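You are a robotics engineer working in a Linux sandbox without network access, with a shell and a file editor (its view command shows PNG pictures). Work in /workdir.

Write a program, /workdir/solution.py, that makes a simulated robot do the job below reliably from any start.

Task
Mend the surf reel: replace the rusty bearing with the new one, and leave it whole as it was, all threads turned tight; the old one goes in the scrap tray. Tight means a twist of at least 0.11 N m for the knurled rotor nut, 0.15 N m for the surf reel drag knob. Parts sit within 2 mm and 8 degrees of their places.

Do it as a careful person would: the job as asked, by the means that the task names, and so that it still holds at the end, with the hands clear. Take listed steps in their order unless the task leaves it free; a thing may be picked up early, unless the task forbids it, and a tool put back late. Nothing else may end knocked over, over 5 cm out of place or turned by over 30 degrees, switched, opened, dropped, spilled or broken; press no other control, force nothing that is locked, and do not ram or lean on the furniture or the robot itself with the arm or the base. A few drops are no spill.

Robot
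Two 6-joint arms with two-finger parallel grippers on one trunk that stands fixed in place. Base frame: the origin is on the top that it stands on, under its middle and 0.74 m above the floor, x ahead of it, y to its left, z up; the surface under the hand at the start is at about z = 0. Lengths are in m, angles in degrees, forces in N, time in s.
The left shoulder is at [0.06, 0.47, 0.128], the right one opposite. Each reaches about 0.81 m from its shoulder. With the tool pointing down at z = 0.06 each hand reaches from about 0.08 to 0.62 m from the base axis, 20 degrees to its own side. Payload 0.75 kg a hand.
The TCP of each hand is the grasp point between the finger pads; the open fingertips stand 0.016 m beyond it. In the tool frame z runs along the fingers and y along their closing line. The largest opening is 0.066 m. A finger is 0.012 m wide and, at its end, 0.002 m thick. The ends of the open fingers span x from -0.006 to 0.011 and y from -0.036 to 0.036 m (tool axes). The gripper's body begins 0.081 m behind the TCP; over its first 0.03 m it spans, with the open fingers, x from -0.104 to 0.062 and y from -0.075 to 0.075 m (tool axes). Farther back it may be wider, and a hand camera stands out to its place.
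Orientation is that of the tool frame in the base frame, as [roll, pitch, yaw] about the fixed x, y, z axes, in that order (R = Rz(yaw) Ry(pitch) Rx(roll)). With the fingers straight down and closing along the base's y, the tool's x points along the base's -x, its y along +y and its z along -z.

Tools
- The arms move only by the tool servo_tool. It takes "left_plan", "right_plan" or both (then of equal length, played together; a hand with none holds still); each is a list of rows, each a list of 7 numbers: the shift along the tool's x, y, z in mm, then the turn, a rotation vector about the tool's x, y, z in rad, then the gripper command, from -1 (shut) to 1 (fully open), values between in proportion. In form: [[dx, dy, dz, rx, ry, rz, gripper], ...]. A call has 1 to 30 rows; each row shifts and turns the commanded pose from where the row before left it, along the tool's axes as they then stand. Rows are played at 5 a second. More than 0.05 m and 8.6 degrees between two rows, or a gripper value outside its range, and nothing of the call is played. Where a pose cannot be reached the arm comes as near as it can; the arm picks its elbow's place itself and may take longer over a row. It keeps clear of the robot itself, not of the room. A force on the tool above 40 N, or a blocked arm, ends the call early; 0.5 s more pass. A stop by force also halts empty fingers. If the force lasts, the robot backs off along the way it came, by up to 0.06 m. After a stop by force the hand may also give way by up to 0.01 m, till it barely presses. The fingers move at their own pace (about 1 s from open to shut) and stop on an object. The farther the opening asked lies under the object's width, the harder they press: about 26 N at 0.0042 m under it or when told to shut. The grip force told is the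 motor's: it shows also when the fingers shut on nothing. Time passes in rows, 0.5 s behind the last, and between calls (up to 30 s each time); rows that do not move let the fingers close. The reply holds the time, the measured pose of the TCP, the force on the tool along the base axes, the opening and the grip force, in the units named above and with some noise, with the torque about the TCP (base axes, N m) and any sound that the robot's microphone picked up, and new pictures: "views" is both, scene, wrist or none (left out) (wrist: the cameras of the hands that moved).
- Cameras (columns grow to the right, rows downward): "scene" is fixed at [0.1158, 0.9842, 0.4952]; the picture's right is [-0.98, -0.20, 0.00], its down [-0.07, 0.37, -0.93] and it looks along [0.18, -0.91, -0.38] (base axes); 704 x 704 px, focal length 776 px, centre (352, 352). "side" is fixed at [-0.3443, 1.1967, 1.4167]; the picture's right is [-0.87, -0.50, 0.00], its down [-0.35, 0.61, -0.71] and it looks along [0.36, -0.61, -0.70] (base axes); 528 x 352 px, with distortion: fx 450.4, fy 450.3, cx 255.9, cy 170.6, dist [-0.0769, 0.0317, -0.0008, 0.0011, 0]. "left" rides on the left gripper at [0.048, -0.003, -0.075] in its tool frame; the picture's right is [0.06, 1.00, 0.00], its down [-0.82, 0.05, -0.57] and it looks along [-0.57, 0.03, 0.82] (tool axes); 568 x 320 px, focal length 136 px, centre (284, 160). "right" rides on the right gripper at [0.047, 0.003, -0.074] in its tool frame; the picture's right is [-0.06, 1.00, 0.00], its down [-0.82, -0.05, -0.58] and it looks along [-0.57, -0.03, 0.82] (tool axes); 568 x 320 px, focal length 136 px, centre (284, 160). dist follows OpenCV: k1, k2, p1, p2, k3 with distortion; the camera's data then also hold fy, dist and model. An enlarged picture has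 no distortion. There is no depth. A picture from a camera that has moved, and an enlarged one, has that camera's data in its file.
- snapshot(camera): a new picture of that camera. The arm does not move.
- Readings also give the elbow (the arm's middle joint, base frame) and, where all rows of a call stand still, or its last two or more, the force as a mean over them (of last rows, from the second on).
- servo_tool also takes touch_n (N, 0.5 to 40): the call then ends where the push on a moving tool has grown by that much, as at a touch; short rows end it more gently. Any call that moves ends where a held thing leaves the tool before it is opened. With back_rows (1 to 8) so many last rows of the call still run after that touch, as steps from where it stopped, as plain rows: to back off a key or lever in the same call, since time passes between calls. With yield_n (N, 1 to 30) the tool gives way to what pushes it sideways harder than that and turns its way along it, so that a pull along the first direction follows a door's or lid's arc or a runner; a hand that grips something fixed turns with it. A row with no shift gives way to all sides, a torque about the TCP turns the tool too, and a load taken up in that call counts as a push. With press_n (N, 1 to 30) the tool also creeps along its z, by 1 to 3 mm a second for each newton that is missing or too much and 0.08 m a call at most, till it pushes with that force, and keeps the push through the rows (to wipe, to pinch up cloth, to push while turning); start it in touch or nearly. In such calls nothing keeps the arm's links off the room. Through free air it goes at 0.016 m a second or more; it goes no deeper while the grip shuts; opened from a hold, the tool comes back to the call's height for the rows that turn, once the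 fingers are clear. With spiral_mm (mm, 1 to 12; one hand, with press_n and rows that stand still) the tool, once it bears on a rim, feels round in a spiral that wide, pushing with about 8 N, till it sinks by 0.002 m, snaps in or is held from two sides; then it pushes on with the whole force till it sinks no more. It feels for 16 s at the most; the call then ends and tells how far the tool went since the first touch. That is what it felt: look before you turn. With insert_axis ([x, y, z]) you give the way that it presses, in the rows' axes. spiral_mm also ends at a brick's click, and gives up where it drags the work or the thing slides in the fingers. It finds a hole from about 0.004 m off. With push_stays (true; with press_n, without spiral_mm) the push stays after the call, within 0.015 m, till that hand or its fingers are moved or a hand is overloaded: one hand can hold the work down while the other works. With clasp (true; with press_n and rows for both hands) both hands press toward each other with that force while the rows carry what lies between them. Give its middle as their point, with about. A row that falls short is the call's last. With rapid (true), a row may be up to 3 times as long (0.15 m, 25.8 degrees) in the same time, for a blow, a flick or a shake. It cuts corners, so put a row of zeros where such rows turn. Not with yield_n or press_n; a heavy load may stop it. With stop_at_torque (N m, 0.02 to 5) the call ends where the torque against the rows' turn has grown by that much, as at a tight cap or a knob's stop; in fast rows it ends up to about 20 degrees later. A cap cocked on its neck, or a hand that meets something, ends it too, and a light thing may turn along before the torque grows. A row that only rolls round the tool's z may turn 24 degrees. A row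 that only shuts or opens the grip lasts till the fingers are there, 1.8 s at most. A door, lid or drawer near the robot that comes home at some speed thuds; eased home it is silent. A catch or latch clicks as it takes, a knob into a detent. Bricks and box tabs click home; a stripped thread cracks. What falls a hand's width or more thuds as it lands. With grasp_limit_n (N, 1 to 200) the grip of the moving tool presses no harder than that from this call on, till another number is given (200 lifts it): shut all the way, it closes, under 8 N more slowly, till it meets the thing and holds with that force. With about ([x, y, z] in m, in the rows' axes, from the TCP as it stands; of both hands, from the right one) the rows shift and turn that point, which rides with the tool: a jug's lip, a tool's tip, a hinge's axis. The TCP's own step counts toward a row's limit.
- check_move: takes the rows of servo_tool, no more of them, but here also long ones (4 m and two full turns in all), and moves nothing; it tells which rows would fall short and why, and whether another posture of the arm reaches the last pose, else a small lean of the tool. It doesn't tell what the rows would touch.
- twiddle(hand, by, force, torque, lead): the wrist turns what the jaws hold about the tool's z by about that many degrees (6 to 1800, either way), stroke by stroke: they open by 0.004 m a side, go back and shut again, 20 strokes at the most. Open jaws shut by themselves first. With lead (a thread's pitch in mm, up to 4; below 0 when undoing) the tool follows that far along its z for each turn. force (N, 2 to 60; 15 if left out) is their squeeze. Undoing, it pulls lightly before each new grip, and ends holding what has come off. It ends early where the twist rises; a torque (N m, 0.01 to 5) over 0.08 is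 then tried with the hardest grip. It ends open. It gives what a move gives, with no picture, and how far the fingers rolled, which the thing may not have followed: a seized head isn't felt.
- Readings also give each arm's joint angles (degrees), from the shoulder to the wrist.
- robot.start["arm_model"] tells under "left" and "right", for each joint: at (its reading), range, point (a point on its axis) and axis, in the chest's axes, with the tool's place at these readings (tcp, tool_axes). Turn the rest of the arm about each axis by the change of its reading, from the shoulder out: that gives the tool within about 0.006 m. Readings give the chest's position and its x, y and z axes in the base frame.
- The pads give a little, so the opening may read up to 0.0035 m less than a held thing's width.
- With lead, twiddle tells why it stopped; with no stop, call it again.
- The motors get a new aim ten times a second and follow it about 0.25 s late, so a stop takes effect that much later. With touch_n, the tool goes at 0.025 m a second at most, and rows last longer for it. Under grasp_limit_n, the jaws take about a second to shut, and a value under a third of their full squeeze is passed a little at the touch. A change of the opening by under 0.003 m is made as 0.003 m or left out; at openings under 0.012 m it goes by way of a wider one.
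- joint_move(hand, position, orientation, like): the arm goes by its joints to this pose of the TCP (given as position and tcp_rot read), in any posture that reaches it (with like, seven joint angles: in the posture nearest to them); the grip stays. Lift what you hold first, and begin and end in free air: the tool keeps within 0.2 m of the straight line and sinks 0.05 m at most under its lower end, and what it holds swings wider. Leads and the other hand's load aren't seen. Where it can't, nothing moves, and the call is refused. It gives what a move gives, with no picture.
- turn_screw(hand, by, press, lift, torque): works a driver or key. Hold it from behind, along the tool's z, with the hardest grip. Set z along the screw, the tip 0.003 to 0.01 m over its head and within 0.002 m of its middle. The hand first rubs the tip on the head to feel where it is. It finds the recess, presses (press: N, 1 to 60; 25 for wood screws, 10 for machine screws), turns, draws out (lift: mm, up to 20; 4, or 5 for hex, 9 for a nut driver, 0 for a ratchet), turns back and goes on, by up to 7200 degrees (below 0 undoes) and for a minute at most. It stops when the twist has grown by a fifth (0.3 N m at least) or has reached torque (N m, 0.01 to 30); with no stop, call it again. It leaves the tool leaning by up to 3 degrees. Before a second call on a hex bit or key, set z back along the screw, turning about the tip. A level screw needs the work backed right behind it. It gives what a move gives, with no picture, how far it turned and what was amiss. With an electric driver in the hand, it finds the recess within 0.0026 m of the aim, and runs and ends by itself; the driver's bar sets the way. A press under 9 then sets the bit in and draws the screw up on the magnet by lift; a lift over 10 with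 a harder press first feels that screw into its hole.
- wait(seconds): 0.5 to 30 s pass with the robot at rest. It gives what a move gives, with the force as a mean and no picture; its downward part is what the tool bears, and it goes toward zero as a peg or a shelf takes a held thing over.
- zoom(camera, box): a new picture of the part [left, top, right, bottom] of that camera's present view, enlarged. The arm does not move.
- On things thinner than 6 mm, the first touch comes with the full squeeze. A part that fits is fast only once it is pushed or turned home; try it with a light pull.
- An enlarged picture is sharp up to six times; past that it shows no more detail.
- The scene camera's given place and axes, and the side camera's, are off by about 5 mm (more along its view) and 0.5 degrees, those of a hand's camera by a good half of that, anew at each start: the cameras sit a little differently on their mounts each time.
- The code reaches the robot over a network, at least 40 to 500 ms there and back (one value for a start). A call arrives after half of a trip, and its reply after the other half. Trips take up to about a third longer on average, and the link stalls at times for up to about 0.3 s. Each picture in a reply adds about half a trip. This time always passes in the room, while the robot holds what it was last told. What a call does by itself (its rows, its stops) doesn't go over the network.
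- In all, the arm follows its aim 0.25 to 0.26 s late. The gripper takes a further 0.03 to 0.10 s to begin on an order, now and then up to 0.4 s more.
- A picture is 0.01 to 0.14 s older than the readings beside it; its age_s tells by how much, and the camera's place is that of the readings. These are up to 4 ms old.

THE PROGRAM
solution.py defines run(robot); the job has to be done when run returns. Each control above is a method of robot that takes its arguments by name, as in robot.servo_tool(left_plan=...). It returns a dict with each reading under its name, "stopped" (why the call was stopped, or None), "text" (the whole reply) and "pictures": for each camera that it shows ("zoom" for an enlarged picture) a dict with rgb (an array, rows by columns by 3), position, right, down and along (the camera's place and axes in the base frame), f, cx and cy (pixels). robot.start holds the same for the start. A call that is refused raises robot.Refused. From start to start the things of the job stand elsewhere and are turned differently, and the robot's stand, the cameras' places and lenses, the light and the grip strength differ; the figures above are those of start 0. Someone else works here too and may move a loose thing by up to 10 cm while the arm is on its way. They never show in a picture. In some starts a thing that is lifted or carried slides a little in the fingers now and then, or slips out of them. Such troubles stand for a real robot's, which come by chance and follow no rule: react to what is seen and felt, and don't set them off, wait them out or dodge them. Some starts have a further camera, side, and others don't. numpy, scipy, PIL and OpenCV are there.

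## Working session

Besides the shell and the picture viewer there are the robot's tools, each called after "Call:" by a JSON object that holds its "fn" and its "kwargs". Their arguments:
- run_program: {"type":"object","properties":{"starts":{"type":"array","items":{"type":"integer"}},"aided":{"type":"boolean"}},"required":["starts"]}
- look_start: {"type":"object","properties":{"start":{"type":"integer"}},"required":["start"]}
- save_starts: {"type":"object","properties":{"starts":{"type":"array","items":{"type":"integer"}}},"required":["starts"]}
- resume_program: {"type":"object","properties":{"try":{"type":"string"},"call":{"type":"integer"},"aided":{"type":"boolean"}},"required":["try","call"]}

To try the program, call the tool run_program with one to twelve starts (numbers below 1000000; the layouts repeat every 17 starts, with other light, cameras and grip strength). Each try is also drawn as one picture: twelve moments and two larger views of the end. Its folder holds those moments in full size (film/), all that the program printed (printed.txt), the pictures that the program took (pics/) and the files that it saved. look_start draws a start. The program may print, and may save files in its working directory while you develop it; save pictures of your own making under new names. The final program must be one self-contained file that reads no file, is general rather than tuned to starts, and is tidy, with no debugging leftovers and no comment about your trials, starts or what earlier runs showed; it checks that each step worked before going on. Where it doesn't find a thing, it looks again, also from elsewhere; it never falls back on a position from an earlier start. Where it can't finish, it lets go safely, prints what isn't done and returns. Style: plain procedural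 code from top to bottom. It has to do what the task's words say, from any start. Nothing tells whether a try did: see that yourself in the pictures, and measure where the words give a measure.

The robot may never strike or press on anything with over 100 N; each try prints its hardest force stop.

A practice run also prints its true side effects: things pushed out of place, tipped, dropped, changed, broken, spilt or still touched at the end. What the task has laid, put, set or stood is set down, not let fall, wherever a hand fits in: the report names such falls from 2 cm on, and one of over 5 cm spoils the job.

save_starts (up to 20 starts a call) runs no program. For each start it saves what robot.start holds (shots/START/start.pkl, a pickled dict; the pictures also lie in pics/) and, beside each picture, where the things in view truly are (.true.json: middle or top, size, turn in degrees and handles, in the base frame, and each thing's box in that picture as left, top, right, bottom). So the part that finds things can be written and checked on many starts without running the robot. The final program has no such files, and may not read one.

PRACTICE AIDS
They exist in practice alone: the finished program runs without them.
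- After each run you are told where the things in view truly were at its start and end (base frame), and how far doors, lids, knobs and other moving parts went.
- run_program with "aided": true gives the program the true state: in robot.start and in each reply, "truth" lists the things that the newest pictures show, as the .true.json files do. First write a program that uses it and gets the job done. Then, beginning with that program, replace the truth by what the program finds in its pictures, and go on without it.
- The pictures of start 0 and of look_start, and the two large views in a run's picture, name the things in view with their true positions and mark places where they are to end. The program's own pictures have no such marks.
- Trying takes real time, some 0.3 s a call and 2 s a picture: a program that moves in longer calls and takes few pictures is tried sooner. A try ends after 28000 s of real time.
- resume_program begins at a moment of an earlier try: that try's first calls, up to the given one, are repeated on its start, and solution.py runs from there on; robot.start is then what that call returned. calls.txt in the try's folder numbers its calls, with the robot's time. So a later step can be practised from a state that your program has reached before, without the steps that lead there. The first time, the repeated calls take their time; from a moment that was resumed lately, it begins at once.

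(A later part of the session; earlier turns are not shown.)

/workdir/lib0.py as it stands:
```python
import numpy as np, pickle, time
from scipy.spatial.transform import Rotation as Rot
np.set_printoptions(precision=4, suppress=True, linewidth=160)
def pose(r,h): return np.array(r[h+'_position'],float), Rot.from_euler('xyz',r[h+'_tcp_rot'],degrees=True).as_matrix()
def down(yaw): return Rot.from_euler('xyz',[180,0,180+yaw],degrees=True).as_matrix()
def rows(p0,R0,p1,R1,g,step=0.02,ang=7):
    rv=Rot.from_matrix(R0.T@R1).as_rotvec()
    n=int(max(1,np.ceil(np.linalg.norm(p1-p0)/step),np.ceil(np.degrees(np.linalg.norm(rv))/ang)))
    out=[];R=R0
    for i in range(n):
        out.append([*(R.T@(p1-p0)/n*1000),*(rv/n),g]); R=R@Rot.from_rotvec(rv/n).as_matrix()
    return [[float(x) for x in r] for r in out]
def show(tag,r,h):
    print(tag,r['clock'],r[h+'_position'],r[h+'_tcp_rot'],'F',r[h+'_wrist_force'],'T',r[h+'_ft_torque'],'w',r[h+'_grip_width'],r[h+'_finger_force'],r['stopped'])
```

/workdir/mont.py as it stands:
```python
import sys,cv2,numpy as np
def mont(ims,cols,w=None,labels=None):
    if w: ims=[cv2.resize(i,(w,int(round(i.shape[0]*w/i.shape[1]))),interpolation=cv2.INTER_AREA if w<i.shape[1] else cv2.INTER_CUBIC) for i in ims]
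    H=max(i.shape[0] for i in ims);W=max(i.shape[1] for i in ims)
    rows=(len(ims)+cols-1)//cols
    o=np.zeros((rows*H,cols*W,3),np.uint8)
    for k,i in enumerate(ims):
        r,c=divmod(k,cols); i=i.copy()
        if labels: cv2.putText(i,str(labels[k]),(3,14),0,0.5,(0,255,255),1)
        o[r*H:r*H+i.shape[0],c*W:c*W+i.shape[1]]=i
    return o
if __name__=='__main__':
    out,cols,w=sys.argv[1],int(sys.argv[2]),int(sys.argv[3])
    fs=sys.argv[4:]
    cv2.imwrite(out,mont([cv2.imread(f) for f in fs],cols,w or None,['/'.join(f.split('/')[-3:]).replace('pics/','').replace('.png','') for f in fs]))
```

```bash
cd /workdir; cat runs/003*/printed.txt
```

```text
/workdir/runs/003_start1 ['.link', 'solution.py', 'printed.txt', 'pics'] True
start 0.0 [0.2911, -0.3006, 0.3285] [-179.6, -0.5, -179.9] F [0.2, -1.0, -0.3] T [0.01, 0.01, -0.01] w 0.066 0.0 None
zero 1.1 [0.2909, -0.3005, 0.3285] [-179.6, -0.6, -179.9] F [1.5, 0.8, 1.0] T [-0.06, 0.04, -0.05] w 0.066 0.0 None
zero 2.1 [0.2909, -0.3005, 0.3284] [-179.6, -0.6, -179.9] F [0.5, 0.2, 1.4] T [-0.06, 0.03, -0.03] w 0.066 0.1 None
zero 3.2 [0.2909, -0.3005, 0.3284] [-179.6, -0.6, -179.9] F [0.7, 0.7, 1.0] T [-0.05, 0.06, 0.01] w 0.066 0.1 None
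clock: 3.2
left_position: [0.301, 0.4698, 0.3249]
left_tcp_rot: [179.8, -0.7, -179.9]
left_wrist_force: [-0.5, -0.5, -1.1]
left_mean force: [-0.18, -0.04, 0.1]
left_ft_torque: [0.0, 0.04, 0.02]
left_grip_width: 0.066
left_finger_force: 0.0
left_joint angles: [0.2, -19.1, 0.0, 90.9, -0.2, 108.9, 0.2]
left_elbow: [0.018, 0.47, 0.431]
right_position: [0.2909, -0.3005, 0.3284]
right_tcp_rot: [-179.6, -0.6, -179.9]
right_wrist_force: [0.7, 0.7, 1.0]
right_mean force: [0.43, 0.89, 1.03]
right_ft_torque: [-0.05, 0.06, 0.01]
right_grip_width: 0.066
right_finger_force: 0.1
right_joint angles: [36.2, -10.5, 0.0, 82.1, 0.1, 109.1, 36.1]
right_elbow: [0.063, -0.468, 0.4339]
right joints allow a turn about the tool's z of: [130.0, -210.0]
chest position: [0.0, 0.0, 0.1279]
chest axes: [[1.0, 0.0, 0.0], [0.0, 1.0, 0.0], [0.0, 0.0, 1.0]]
dict_keys(['stopped', 'text', 'clock', 'left_position', 'left_tcp_rot', 'left_wrist_force', 'left_mean force', 'left_ft_torque', 'left_grip_width', 'left_finger_force', 'left_joint angles', 'left_elbow', 'right_position', 'right_tcp_rot', 'right_wrist_force', 'right_mean force', 'right_ft_torque', 'right_grip_width', 'right_finger_force', 'right_joint angles', 'right_elbow', "right joints allow a turn about the tool's z of", 'chest position', 'chest axes', 'pictures'])
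x+1 4.2 [0.2909, -0.3006, 0.3283] [-179.6, -0.6, -179.9] F [1.7, 1.0, 1.1] T [-0.05, 0.0, 0.02] w 0.066 0.0 None
x+1 5.3 [0.2908, -0.3006, 0.3281] [-179.6, -0.6, -179.9] F [2.2, 1.0, 1.6] T [-0.07, 0.08, 0.02] w 0.066 0.2 None
x+1 6.3 [0.2906, -0.3005, 0.3281] [-179.6, -0.6, -180.0] F [1.9, 0.6, 2.3] T [-0.02, 0.0, -0.02] w 0.066 0.0 None
x+1 7.3 [0.2904, -0.3006, 0.3282] [-179.6, -0.6, -180.0] F [1.4, 1.5, 1.6] T [-0.01, -0.03, 0.01] w 0.066 0.0 None
x+1 8.3 [0.2887, -0.3004, 0.3277] [-179.6, -0.7, -180.0] F [2.2, 0.4, 1.7] T [-0.04, -0.03, 0.02] w 0.066 0.1 None
x+1 9.4 [0.2884, -0.3004, 0.3274] [-179.5, -0.7, -180.0] F [2.0, 0.5, 1.7] T [0.0, 0.01, 0.01] w 0.066 0.0 None
x-1 10.4 [0.2881, -0.3004, 0.3274] [-179.5, -0.7, -180.0] F [1.2, 1.2, 0.9] T [-0.1, 0.04, 0.0] w 0.066 0.0 None
x-1 11.4 [0.2881, -0.3004, 0.3273] [-179.5, -0.7, -180.0] F [0.8, 0.9, 1.0] T [-0.06, 0.02, -0.01] w 0.066 0.0 None
x-1 12.4 [0.2881, -0.3004, 0.3274] [-179.5, -0.7, -180.0] F [-0.3, 1.0, 1.0] T [-0.04, 0.03, -0.06] w 0.066 0.1 None
x-1 13.4 [0.2884, -0.3009, 0.3274] [-179.5, -0.7, -179.9] F [0.1, -0.1, -0.4] T [-0.03, 0.02, -0.03] w 0.066 0.1 None
x-1 14.5 [0.2888, -0.301, 0.3273] [-179.6, -0.7, -179.9] F [-1.3, -0.8, -1.3] T [-0.06, 0.0, 0.0] w 0.066 0.0 None
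x-1 15.5 [0.2891, -0.3012, 0.3274] [-179.6, -0.7, -179.9] F [-1.1, -0.2, -1.3] T [-0.03, 0.02, 0.01] w 0.066 0.0 None
y+1 16.6 [0.2893, -0.3011, 0.3279] [-179.6, -0.6, -179.9] F [-1.7, -1.2, -1.4] T [0.0, -0.03, 0.01] w 0.066 0.0 None
y+1 17.6 [0.2898, -0.3008, 0.3282] [-179.7, -0.6, -179.9] F [-2.4, -0.9, -1.6] T [0.01, -0.01, 0.0] w 0.066 0.0 None
y+1 18.6 [0.2904, -0.3, 0.3285] [-179.7, -0.5, -180.0] F [-1.1, -1.0, -1.2] T [-0.01, -0.01, -0.01] w 0.066 0.1 None
y+1 19.6 [0.2899, -0.299, 0.3283] [-179.7, -0.5, -179.9] F [-0.7, -1.4, -1.3] T [-0.02, 0.02, -0.02] w 0.066 0.0 None
y+1 20.6 [0.2904, -0.2982, 0.3274] [-179.6, -0.7, -179.9] F [-2.4, -1.7, -1.8] T [-0.05, 0.04, -0.02] w 0.066 0.1 None
y+1 21.6 [0.2898, -0.2971, 0.3276] [-179.6, -0.6, -179.9] F [-1.0, -2.3, -1.8] T [-0.02, 0.0, 0.02] w 0.066 0.0 None
y-1 22.6 [0.2899, -0.297, 0.3277] [-179.6, -0.6, -179.9] F [-1.9, 0.0, -1.2] T [-0.03, 0.0, -0.01] w 0.066 0.0 None
y-1 23.6 [0.29, -0.2969, 0.3279] [-179.6, -0.6, -179.9] F [-1.6, -0.7, -1.9] T [-0.03, 0.0, 0.0] w 0.066 0.1 None
y-1 24.6 [0.2903, -0.2972, 0.328] [-179.7, -0.6, -179.9] F [-0.4, -0.4, -1.2] T [0.01, -0.02, 0.01] w 0.066 0.0 None
y-1 25.7 [0.291, -0.2978, 0.3279] [-179.7, -0.6, -179.9] F [0.3, -0.4, -0.6] T [0.0, -0.05, -0.02] w 0.066 0.0 None
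y-1 26.8 [0.2915, -0.2987, 0.3281] [-179.7, -0.6, -179.9] F [-0.2, 0.1, 0.9] T [-0.04, 0.0, -0.02] w 0.066 0.0 None
y-1 27.8 [0.2919, -0.2992, 0.328] [-179.7, -0.6, -179.9] F [1.2, 1.9, 1.5] T [-0.04, 0.04, 0.01] w 0.066 0.0 None
z+1 28.8 [0.2919, -0.2992, 0.3279] [-179.7, -0.6, -180.0] F [1.1, 0.7, 1.3] T [-0.08, 0.04, -0.01] w 0.066 0.0 None
z+1 29.9 [0.2917, -0.2995, 0.3267] [-179.6, -0.7, -180.0] F [2.7, 0.7, 2.0] T [-0.02, 0.05, -0.02] w 0.066 0.1 None
z+1 30.9 [0.292, -0.2995, 0.3249] [-179.6, -0.7, -180.0] F [1.3, 1.5, 2.1] T [-0.05, 0.07, -0.02] w 0.066 0.1 None
z+1 31.9 [0.2921, -0.2992, 0.3243] [-179.6, -0.7, -180.0] F [1.3, 1.7, 2.5] T [-0.04, 0.05, 0.0] w 0.066 0.0 None
z+1 33.0 [0.2922, -0.2993, 0.3231] [-179.5, -0.8, 180.0] F [1.8, 1.4, 0.6] T [-0.05, 0.04, -0.03] w 0.066 0.0 None
z+1 34.0 [0.2922, -0.299, 0.3218] [-179.5, -0.8, 180.0] F [2.4, 1.6, 1.3] T [-0.05, 0.03, -0.02] w 0.066 0.0 None
z-1 35.1 [0.2922, -0.299, 0.3217] [-179.5, -0.8, 180.0] F [1.3, 0.7, 1.4] T [-0.01, -0.02, 0.01] w 0.066 0.0 None
z-1 36.1 [0.2921, -0.2991, 0.3218] [-179.5, -0.8, 180.0] F [0.1, 0.2, -0.3] T [0.02, -0.06, -0.01] w 0.066 0.1 None
z-1 37.2 [0.2917, -0.2995, 0.322] [-179.4, -1.0, 180.0] F [-1.3, -0.3, -1.3] T [0.03, -0.08, -0.01] w 0.066 0.2 None
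z-1 38.2 [0.2916, -0.2996, 0.3222] [-179.4, -1.0, 180.0] F [0.5, 0.9, -1.0] T [0.01, -0.05, -0.02] w 0.066 0.1 None
z-1 39.2 [0.291, -0.3, 0.3234] [-179.4, -1.0, 180.0] F [0.2, -0.4, -1.7] T [0.04, -0.06, 0.0] w 0.066 0.1 None
z-1 40.2 [0.2913, -0.3001, 0.324] [-179.5, -0.9, 180.0] F [-0.1, 0.1, -3.3] T [-0.03, -0.06, 0.0] w 0.066 0.0 None
[20, 0, 0] 41.3 [0.2752, -0.2998, 0.328] [-179.8, -0.4, -179.9] F [2.0, 1.2, 1.6] T [0.03, -0.11, -0.02] w 0.066 0.1 None
  wait 43.0 [0.2747, -0.3001, 0.3278] [-179.7, -0.5, -179.9] F [2.1, 1.5, 1.5] T [0.04, -0.08, 0.01] w 0.066 0.1 None
[-20, 0, 0] 44.1 [0.2888, -0.3013, 0.3279] [-179.7, -0.5, -180.0] F [-1.9, -1.3, -2.1] T [0.0, -0.04, -0.03] w 0.066 0.1 None
  wait 45.9 [0.2893, -0.3013, 0.3282] [-179.8, -0.5, -179.9] F [-1.8, -0.8, -1.3] T [-0.01, 0.02, -0.03] w 0.066 0.1 None
[0, 20, 0] 46.9 [0.2903, -0.2828, 0.3277] [-179.7, -0.5, -179.8] F [-1.8, -1.3, -1.9] T [0.01, -0.02, 0.01] w 0.066 0.1 None
  wait 48.8 [0.2906, -0.2823, 0.3279] [-179.7, -0.5, -179.9] F [-0.6, -1.4, -2.0] T [0.02, -0.05, -0.01] w 0.066 0.1 None
[0, -20, 0] 49.8 [0.2931, -0.2981, 0.3278] [-179.7, -0.5, -180.0] F [2.4, 1.1, 2.1] T [0.01, -0.03, -0.01] w 0.066 0.1 None
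  wait 51.6 [0.2928, -0.2983, 0.3275] [-179.7, -0.6, 180.0] F [1.1, 1.4, 0.8] T [0.02, -0.03, 0.01] w 0.066 0.1 None
[0, 0, 20] 52.6 [0.2918, -0.2992, 0.3083] [-179.5, -0.9, -179.9] F [2.9, 2.1, 2.8] T [-0.07, 0.05, 0.01] w 0.066 0.0 None
  wait 54.5 [0.2919, -0.2991, 0.3074] [-179.5, -0.8, -179.9] F [2.8, 1.8, 1.1] T [-0.03, 0.04, -0.04] w 0.066 0.0 None
[0, 0, -20] 55.5 [0.2891, -0.3011, 0.3272] [-179.8, -0.4, -179.9] F [-1.6, -1.3, -1.9] T [0.05, -0.07, 0.01] w 0.066 0.0 None
  wait 57.3 [0.2894, -0.3012, 0.3278] [-179.8, -0.4, -179.9] F [-1.6, -0.5, -2.2] T [0.02, -0.08, 0.0] w 0.066 0.1 None
clock: 57.3
left_position: [0.301, 0.4699, 0.3246]
left_tcp_rot: [179.8, -0.7, -179.9]
left_wrist_force: [0.5, 1.3, 0.4]
left_mean force: [0.09, 0.04, 0.17]
left_ft_torque: [0.0, 0.01, -0.02]
left_grip_width: 0.066
left_finger_force: 0.0
left_joint angles: [0.1, -19.1, 0.0, 90.9, -0.2, 108.9, 0.2]
left_elbow: [0.018, 0.47, 0.431]
right_position: [0.2894, -0.3012, 0.3278]
right_tcp_rot: [-179.8, -0.4, -179.9]
right_wrist_force: [-1.6, -0.5, -2.2]
right_mean force: [-1.48, -0.93, -1.94]
right_ft_torque: [0.02, -0.08, 0.0]
right_grip_width: 0.066
right_finger_force: 0.1
right_joint angles: [36.3, -10.9, 0.0, 82.7, 0.1, 108.7, 36.2]
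right_elbow: [0.061, -0.4689, 0.4341]
chest position: [0.0, 0.0, 0.1279]
chest axes: [[1.0, 0.0, 0.0], [0.0, 1.0, 0.0], [0.0, 0.0, 1.0]]
{'stopped': None, 'text': 'right hand would fall short: row 1 (row 1: the arm is stretched; short by 0.194 m and 0.0 degrees; no clear posture reaches the last pose from here)', 'right hand would fall short': 'row 1 (row 1: the arm is stretched; short by 0.194 m and 0.0 degrees; no clear posture reaches the last pose from here)', 'pictures': {}}
0.6245741844177246
taken dict_keys(['stopped', 'text', 'taken', 'pictures'])
0.4585437774658203
6.04 times; it has an f, cx and cy of its own dict_keys(['stopped', 'text', '6.04 times; it has an f, cx and cy of its own', 'pictures'])
```

```bash
cd /workdir; cat >> lib0.py <<'E'
def project(c,P):
    d=np.atleast_2d(P)-c['position']
    z=d@c['along']
    return np.stack([c['cx']+c['f']*(d@c['right'])/z,c['cy']+c['f']*(d@c['down'])/z],1)
class Arm:
    def __init__(s,robot,h):
        s.robot=robot;s.h=h;s.r=robot.start;s.p,s.R=pose(s.r,h);s.g=1;s.log=[]
    def go(s,p,R=None,g=None,step=0.03,hold=1,**k):
        R=s.R if R is None else R; s.g=s.g if g is None else g
        p=np.array(p,float); pl=rows(s.p,s.R,p,R,s.g,step)+[[0,0,0,0,0,0,s.g]]*hold
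        for i in range(0,len(pl),30): s.r=s.robot.servo_tool(**{s.h+'_plan':pl[i:i+30]},**k)
        s.p,s.R=p,R; return s.r
    def cam(s):
        p,R=pose(s.r,s.h); sg=1 if s.h=='right' else -1
        return dict(position=p+R@[0.047,0.003*sg,-0.074],right=R@[-0.06*sg,1,0],down=R@[-0.82,-0.05*sg,-0.58],along=R@[-0.57,-0.03*sg,0.82],f=136.4,cx=284,cy=160)
    def zoom(s,P,m=8,tag=''):
        uv=project(s.cam(),P); lo=uv.min(0)-m; hi=uv.max(0)+m
        lo=np.maximum(lo,0); hi=np.minimum(hi,[568,320])
        r=s.robot.zoom(camera=s.h,box=[int(x) for x in (*lo,*hi)])
        s.log.append(dict(tag=tag,pic=r['pictures']['zoom'],r={k:v for k,v in s.r.items() if k!='pictures'},cmd=(s.p,s.R),truth=r.get('truth')))
        return r['pictures']['zoom']
    def save(s): pickle.dump(s.log,open(s.h+'_log.pkl','wb'))
def truth(r,n):
    T=r['truth']; T=T['things'] if isinstance(T,dict) else T
    for t in T:
        if t['name']==n: return t
E
cat lib0.py > solution.py; cat >> solution.py <<'E'
def run(robot):
    a=Arm(robot,'right')
    c=np.array(truth(robot.start,'surf reel spool')['centre']); c[2]=0
    P=c+np.array([[-.045,-.05,0],[-.045,.05,0],[.14,.05,0],[.14,-.05,0],[-.03,-.03,.17],[.03,.03,.17],[-.03,.03,.17],[.03,-.03,.17]])
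    a.go(c+[0,0,.32],down(0)); a.zoom(P)
    for d,yaw in [((0,0,.26),0),((0,0,.23),0),((.02,0,.23),0),((0,0,.23),0),((0,.02,.23),0),((0,0,.23),0),((0,-.02,.23),0),((0,0,.23),0),((-.02,0,.23),0),((0,0,.23),0),((0,0,.26),30),((0,0,.26),60),((0,0,.26),90),((0,0,.26),135),((0,0,.26),180),((0,0,.26),90),((0,0,.26),0),((0,0,.26),-45),((0,0,.26),-90),((0,0,.26),0),
        ((0,-.12,.22),0),((0,-.15,.15),45),((0,-.18,.1),90),((0,-.18,.24),0),((-.1,-.1,.24),0),((-.1,0,.24),0),((-.08,.1,.24),0),((0,.12,.24),-45),((.08,.08,.26),-45),((.08,0,.28),0),((.1,-.1,.26),45),((0,0,.3),0)]:
        a.go(c+d,down(yaw),hold=2); show(str((d,yaw)),a.r,a.h); a.zoom(P,tag=(d,yaw))
    a.save()
E
```

```text
(no output)
```

Call:
{"fn": "run_program", "kwargs": {"starts": [4], "aided": true}}

```text
start 4: the program ran to its end; ended at 67 s after 66 calls; force stops 0; side effects: none; picture: runs/004_start4/film.png
truly, at the start (base frame, m): new bearing middle [0.34, 0.004, 0.005], turned -77.0 degrees; reel rotor middle [0.275, -0.08, 0.114], turned -90.0 degrees; surf reel spool middle [0.29, -0.08, 0.141], turned -90.0 degrees; surf reel drag knob middle [0.29, -0.08, 0.169], turned -90.0 degrees; scrap top [0.29, 0.11, 0.004], turned -90.0 degrees; scrap tray middle [0.29, 0.11, 0.012], turned -90.0 degrees; leaflet middle [0.589, 0.15, 0.133], turned -95.0 degrees
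truly, at the end (base frame, m): new bearing middle [0.34, 0.004, 0.005], turned -77.0 degrees; reel rotor middle [0.275, -0.08, 0.114], turned -90.0 degrees; surf reel spool middle [0.29, -0.08, 0.141], turned -90.0 degrees; surf reel drag knob middle [0.29, -0.08, 0.169], turned -90.0 degrees; scrap top [0.29, 0.11, 0.004], turned -90.0 degrees; scrap tray middle [0.29, 0.11, 0.012], turned -90.0 degrees; leaflet middle [0.589, 0.15, 0.133], turned -95.0 degrees
35) 23.8 [0.2901, -0.0791, 0.2587] [179.9, -0.1, -45.4] F [1.2, -0.3, 0.0] T [-0.05, 0.0, 0.02] w 0.0661 0.2 None
((0, 0, 0.26), 180) 26.3 [0.2903, -0.0793, 0.2587] [179.8, -0.1, -0.2] F [0.0, 0.0, 1.4] T [0.01, 0.03, -0.02] w 0.0661 0.1 None
((0, 0, 0.26), 90) 30.0 [0.29, -0.0794, 0.2589] [-180.0, -0.2, -89.8] F [-1.5, -2.6, -1.4] T [0.02, -0.04, 0.02] w 0.0661 0.1 None
((0, 0, 0.26), 0) 33.7 [0.2904, -0.0791, 0.259] [-179.8, 0.1, -179.8] F [-0.4, -0.7, -0.7] T [0.1, -0.02, 0.0] w 0.0661 0.0 None
((0, 0, 0.26), -45) 36.2 [0.2906, -0.0796, 0.2573] [-179.8, 0.4, 135.1] F [0.3, 1.8, -0.2] T [-0.05, 0.03, 0.02] w 0.0661 0.1 None
((0, 0, 0.26), -90) 38.7 [0.2899, -0.0793, 0.2585] [179.9, 0.2, 90.2] F [0.7, 0.8, 1.3] T [-0.13, 0.04, -0.01] w 0.0661 0.1 None
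((0, 0, 0.26), 0) 42.4 [0.2898, -0.0793, 0.2579] [-179.7, -0.1, 179.8] F [-1.5, -2.4, -1.6] T [0.05, -0.04, -0.02] w 0.0661 0.0 None
((0, -0.12, 0.22), 0) 44.4 [0.2902, -0.1993, 0.2162] [-179.4, -0.6, 179.8] F [2.4, 2.5, 1.4] T [-0.08, 0.01, 0.01] w 0.0661 0.1 None
((0, -0.15, 0.15), 45) 47.0 [0.2898, -0.228, 0.1467] [179.9, -0.5, -135.3] F [1.9, 2.3, 0.6] T [-0.08, 0.02, 0.01] w 0.0661 0.0 None
((0, -0.18, 0.1), 90) 49.4 [0.2901, -0.2597, 0.0992] [179.6, 0.0, -90.2] F [1.8, 1.0, 0.2] T [-0.12, 0.06, 0.04] w 0.0661 0.1 None
((0, -0.18, 0.24), 0) 53.1 [0.2889, -0.2606, 0.2352] [-179.7, -0.7, -179.7] F [0.5, 0.4, -0.8] T [0.03, -0.07, 0.01] w 0.0661 0.1 None
((-0.1, -0.1, 0.24), 0) 55.2 [0.1893, -0.1825, 0.2407] [179.8, 0.2, 180.0] F [0.0, -1.9, -1.5] T [0.03, 0.02, 0.02] w 0.0661 0.2 None
((-0.1, 0, 0.24), 0) 57.1 [0.1902, -0.0798, 0.2417] [179.8, 0.3, -179.9] F [-1.4, -3.2, -1.5] T [0.11, -0.01, 0.01] w 0.0661 0.1 None
((-0.08, 0.1, 0.24), 0) 59.0 [0.2097, 0.0201, 0.2415] [180.0, 0.3, 180.0] F [-0.5, -4.4, -2.4] T [0.03, 0.0, 0.01] w 0.0661 0.1 None
((0, 0.12, 0.24), -45) 59.9 [0.211, 0.022, 0.2413] [179.8, 0.4, 178.4] F [-1.8, -4.3, -1.7] T [0.05, -0.05, -0.03] w 0.0661 0.1 None
((0.08, 0.08, 0.26), -45) 60.8 [0.2112, 0.022, 0.2413] [179.8, 0.4, 178.4] F [-0.4, -2.9, -1.3] T [0.02, -0.02, -0.01] w 0.0661 0.1 None
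((0.08, 0, 0.28), 0) 61.7 [0.2118, 0.0213, 0.2411] [-179.7, 0.3, 178.4] F [-0.9, -0.6, -0.7] T [0.06, -0.02, -0.02] w 0.0661 0.1 None
((0.1, -0.1, 0.26), 45) 64.2 [0.2297, -0.0789, 0.2136] [-179.2, -0.9, -136.7] F [1.1, 3.9, 1.3] T [-0.07, 0.07, -0.02] w 0.0661 0.1 None
((0, 0, 0.3), 0) 66.7 [0.1313, 0.0225, 0.2617] [-179.8, 0.4, 178.7] F [-0.3, -3.7, -1.9] T [0.08, -0.05, -0.01] w 0.0661 0.0 None
```

```bash
cd /workdir; cat runs/004*/printed.txt | cut -c1-130; ls runs/004*/pics/*zoom.png | wc -l; python3 mont.py v/a.png 3 568 $(ls runs/004*/pics/*zoom.png | sed -n '1p;2p;3p;12p;14p;16p;20p;22p;23p;24p;27p;29p')
```

```text
((0, 0, 0.26), 0) 3.1 [0.2911, -0.0787, 0.2523] [-178.9, -0.5, -179.8] F [2.0, 4.0, 1.8] T [-0.08, 0.06, 0.04] w 0.0661 0.1 None
((0, 0, 0.23), 0) 4.4 [0.2919, -0.078, 0.2224] [-178.9, -0.5, -179.8] F [2.0, 3.3, 1.2] T [-0.07, 0.03, 0.03] w 0.0661 0.1 None
((0.02, 0, 0.23), 0) 5.7 [0.3089, -0.0812, 0.2318] [-180.0, 0.1, 179.9] F [-1.7, -4.2, -0.3] T [0.11, 0.0, -0.01] w 0.0661 0.1 Non
((0, 0, 0.23), 0) 7.0 [0.2898, -0.0781, 0.222] [-178.9, -0.5, -179.8] F [1.9, 4.5, 1.4] T [-0.05, 0.05, 0.03] w 0.0661 0.0 None
((0, 0.02, 0.23), 0) 8.3 [0.289, -0.0618, 0.2301] [-179.9, 0.1, -179.8] F [-1.4, -3.4, -1.6] T [0.09, -0.03, 0.03] w 0.0661 0.1 No
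((0, 0, 0.23), 0) 9.8 [0.2906, -0.0792, 0.2213] [-178.9, -0.5, 179.9] F [2.3, 2.9, 1.1] T [-0.07, 0.07, -0.01] w 0.0661 0.2 None
((0, -0.02, 0.23), 0) 11.1 [0.2908, -0.1002, 0.2227] [-179.0, -0.4, 179.9] F [2.4, 3.8, 1.0] T [-0.07, 0.05, 0.01] w 0.0661 0.1 No
((0, 0, 0.23), 0) 12.4 [0.2898, -0.0829, 0.2304] [180.0, 0.1, -179.8] F [-1.4, -3.3, -1.9] T [0.08, 0.0, 0.03] w 0.0661 0.1 None
((-0.02, 0, 0.23), 0) 13.7 [0.2714, -0.079, 0.2234] [-179.0, -0.4, -179.8] F [0.4, 3.8, 0.9] T [-0.04, 0.04, -0.01] w 0.0661 0.0 N
((0, 0, 0.23), 0) 15.0 [0.29, -0.0808, 0.2312] [-179.9, 0.1, 179.9] F [-2.3, -3.0, -0.7] T [0.07, 0.01, -0.01] w 0.0661 0.0 None
((0, 0, 0.26), 30) 17.1 [0.2905, -0.0803, 0.261] [-179.7, 0.0, -150.4] F [-1.1, -3.4, -2.0] T [0.09, -0.02, -0.01] w 0.0661 0.1 No
((0, 0, 0.26), 60) 19.2 [0.2899, -0.0799, 0.2592] [-180.0, -0.2, -120.1] F [0.5, 0.5, 0.3] T [-0.04, 0.01, 0.01] w 0.0661 0.1 None
((0, 0, 0.26), 90) 21.3 [0.2899, -0.0799, 0.2592] [-180.0, -0.2, -90.3] F [-1.2, -2.5, -1.8] T [0.08, -0.05, 0.01] w 0.0661 0.1 No
((0, 0, 0.26), 135) 23.8 [0.2901, -0.0791, 0.2587] [179.9, -0.1, -45.4] F [1.2, -0.3, 0.0] T [-0.05, 0.0, 0.02] w 0.0661 0.2 None
((0, 0, 0.26), 180) 26.3 [0.2903, -0.0793, 0.2587] [179.8, -0.1, -0.2] F [0.0, 0.0, 1.4] T [0.01, 0.03, -0.02] w 0.0661 0.1 None
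((0, 0, 0.26), 90) 30.0 [0.29, -0.0794, 0.2589] [-180.0, -0.2, -89.8] F [-1.5, -2.6, -1.4] T [0.02, -0.04, 0.02] w 0.0661 0.1 None
((0, 0, 0.26), 0) 33.7 [0.2904, -0.0791, 0.259] [-179.8, 0.1, -179.8] F [-0.4, -0.7, -0.7] T [0.1, -0.02, 0.0] w 0.0661 0.0 None
((0, 0, 0.26), -45) 36.2 [0.2906, -0.0796, 0.2573] [-179.8, 0.4, 135.1] F [0.3, 1.8, -0.2] T [-0.05, 0.03, 0.02] w 0.0661 0.1 None
((0, 0, 0.26), -90) 38.7 [0.2899, -0.0793, 0.2585] [179.9, 0.2, 90.2] F [0.7, 0.8, 1.3] T [-0.13, 0.04, -0.01] w 0.0661 0.1 None
((0, 0, 0.26), 0) 42.4 [0.2898, -0.0793, 0.2579] [-179.7, -0.1, 179.8] F [-1.5, -2.4, -1.6] T [0.05, -0.04, -0.02] w 0.0661 0.0 No
((0, -0.12, 0.22), 0) 44.4 [0.2902, -0.1993, 0.2162] [-179.4, -0.6, 179.8] F [2.4, 2.5, 1.4] T [-0.08, 0.01, 0.01] w 0.0661 0.1 No
((0, -0.15, 0.15), 45) 47.0 [0.2898, -0.228, 0.1467] [179.9, -0.5, -135.3] F [1.9, 2.3, 0.6] T [-0.08, 0.02, 0.01] w 0.0661 0.0 No
((0, -0.18, 0.1), 90) 49.4 [0.2901, -0.2597, 0.0992] [179.6, 0.0, -90.2] F [1.8, 1.0, 0.2] T [-0.12, 0.06, 0.04] w 0.0661 0.1 None
((0, -0.18, 0.24), 0) 53.1 [0.2889, -0.2606, 0.2352] [-179.7, -0.7, -179.7] F [0.5, 0.4, -0.8] T [0.03, -0.07, 0.01] w 0.0661 0.1 
((-0.1, -0.1, 0.24), 0) 55.2 [0.1893, -0.1825, 0.2407] [179.8, 0.2, 180.0] F [0.0, -1.9, -1.5] T [0.03, 0.02, 0.02] w 0.0661 0.2 N
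((-0.1, 0, 0.24), 0) 57.1 [0.1902, -0.0798, 0.2417] [179.8, 0.3, -179.9] F [-1.4, -3.2, -1.5] T [0.11, -0.01, 0.01] w 0.0661 0.1 N
((-0.08, 0.1, 0.24), 0) 59.0 [0.2097, 0.0201, 0.2415] [180.0, 0.3, 180.0] F [-0.5, -4.4, -2.4] T [0.03, 0.0, 0.01] w 0.0661 0.1 No
((0, 0.12, 0.24), -45) 59.9 [0.211, 0.022, 0.2413] [179.8, 0.4, 178.4] F [-1.8, -4.3, -1.7] T [0.05, -0.05, -0.03] w 0.0661 0.1 No
((0.08, 0.08, 0.26), -45) 60.8 [0.2112, 0.022, 0.2413] [179.8, 0.4, 178.4] F [-0.4, -2.9, -1.3] T [0.02, -0.02, -0.01] w 0.0661 0.
((0.08, 0, 0.28), 0) 61.7 [0.2118, 0.0213, 0.2411] [-179.7, 0.3, 178.4] F [-0.9, -0.6, -0.7] T [0.06, -0.02, -0.02] w 0.0661 0.1 N
((0.1, -0.1, 0.26), 45) 64.2 [0.2297, -0.0789, 0.2136] [-179.2, -0.9, -136.7] F [1.1, 3.9, 1.3] T [-0.07, 0.07, -0.02] w 0.0661 0.
((0, 0, 0.3), 0) 66.7 [0.1313, 0.0225, 0.2617] [-179.8, 0.4, 178.7] F [-0.3, -3.7, -1.9] T [0.08, -0.05, -0.01] w 0.0661 0.0 None
33
```

View /workdir/v/a.png

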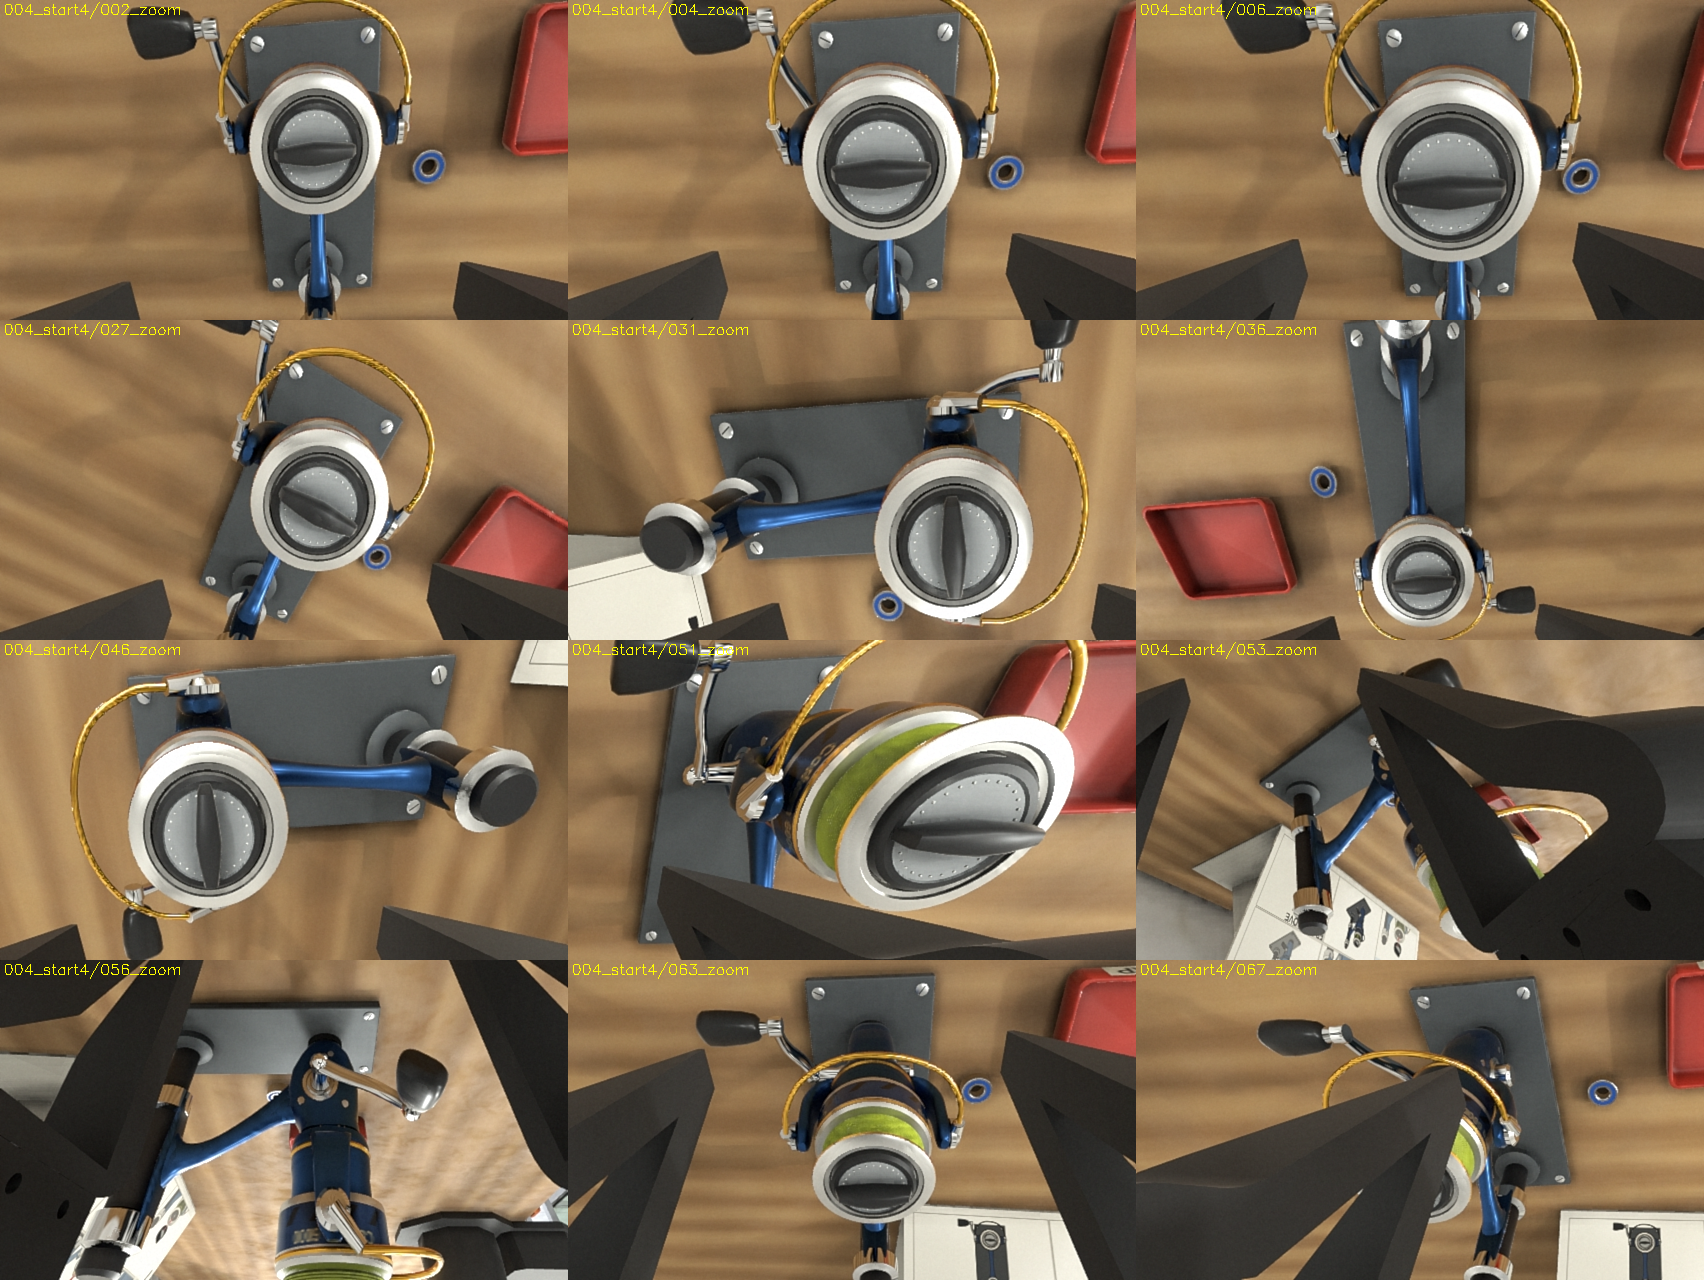

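```bash
cd /workdir; cat > geo.py <<'E'
import numpy as np, cv2, json, pickle
from scipy.spatial.transform import Rotation as Rot
np.set_printoptions(precision=4, suppress=True, linewidth=170)
def loadpic(f):
    c=json.load(open(f.replace('.png','.json'))); c={k:(np.array(v) if isinstance(v,list) else v) for k,v in c.items()}
    c['rgb']=cv2.imread(f)[:,:,::-1].copy(); return c
def camR(c):
    M=np.stack([c['right'],c['down'],c['along']],1); u,s,v=np.linalg.svd(M); return u@v
def proj(c,P,T=None):
    p,R=(c['position'],camR(c)) if T is None else T
    d=(np.atleast_2d(P)-p)@R
    return np.stack([c['cx']+c['f']*d[:,0]/d[:,2],c['cy']+c['f']*d[:,1]/d[:,2]],1)-0.5
def ray(c,uv,T=None):
    p,R=(c['position'],camR(c)) if T is None else T
    uv=np.atleast_2d(uv)+0.5
    return p,np.stack([(uv[:,0]-c['cx'])/c['f'],(uv[:,1]-c['cy'])/c['f'],np.ones(len(uv))],1)@R.T
def onz(c,uv,z,T=None):
    p,d=ray(c,uv,T); return p+d*((z-p[2])/d[:,2])[:,None]
def circ(c,r,n=60):
    a=np.linspace(0,2*np.pi,n,endpoint=False); return np.array(c)+np.stack([r*np.cos(a),r*np.sin(a),0*a],1)
E
python3 -c "
from geo import *
c=loadpic('runs/002_start1/pics/011_zoom.png');k=704/600
# correct with knob centre
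o=np.array([.29,-.18,0])
print(proj(c,[o+[0,0,.165]])/k)
for n,uv,z in [('screw',(43,497),.009),('screw',(508,373),.009),('screw',(347,285),.009),('corner',(9,502),.008),('corner',(539,378),.008),('foot',(195,512),.008),('postfoot',(398,345),.016),('cap',(435,38),.15),('cap',(435,38),.16),('spool',(218,112),.165)]:
    print(n,(onz(c,np.array(uv)*k,z)[0]-o)*1000)
"; python3 -c "
import cv2
a=cv2.imread('/workdir/runs/004_start4/pics/004_zoom.png');b=cv2.imread('/workdir/runs/004_start4/pics/046_zoom.png')
cv2.imwrite('/workdir/v/a.png',cv2.resize(cv2.vconcat([a,b]),None,fx=2,fy=2,interpolation=cv2.INTER_CUBIC))"
```

```text
[[230.1335 113.9257]]
screw [-37.2858  38.9793   9.    ]
screw [135.0283 -33.363    9.    ]
screw [135.1137  39.0153   9.    ]
corner [-46.6944  46.0124   8.    ]
corner [142.0145 -42.1342   8.    ]
foot [-4.2183 -0.6949  8.    ]
postfoot [111.194   -0.9143  16.    ]
cap [107.6306  -3.83   150.    ]
cap [ 92.8372 -12.8288 160.    ]
spool [ -1.9016   3.3091 165.    ]
```

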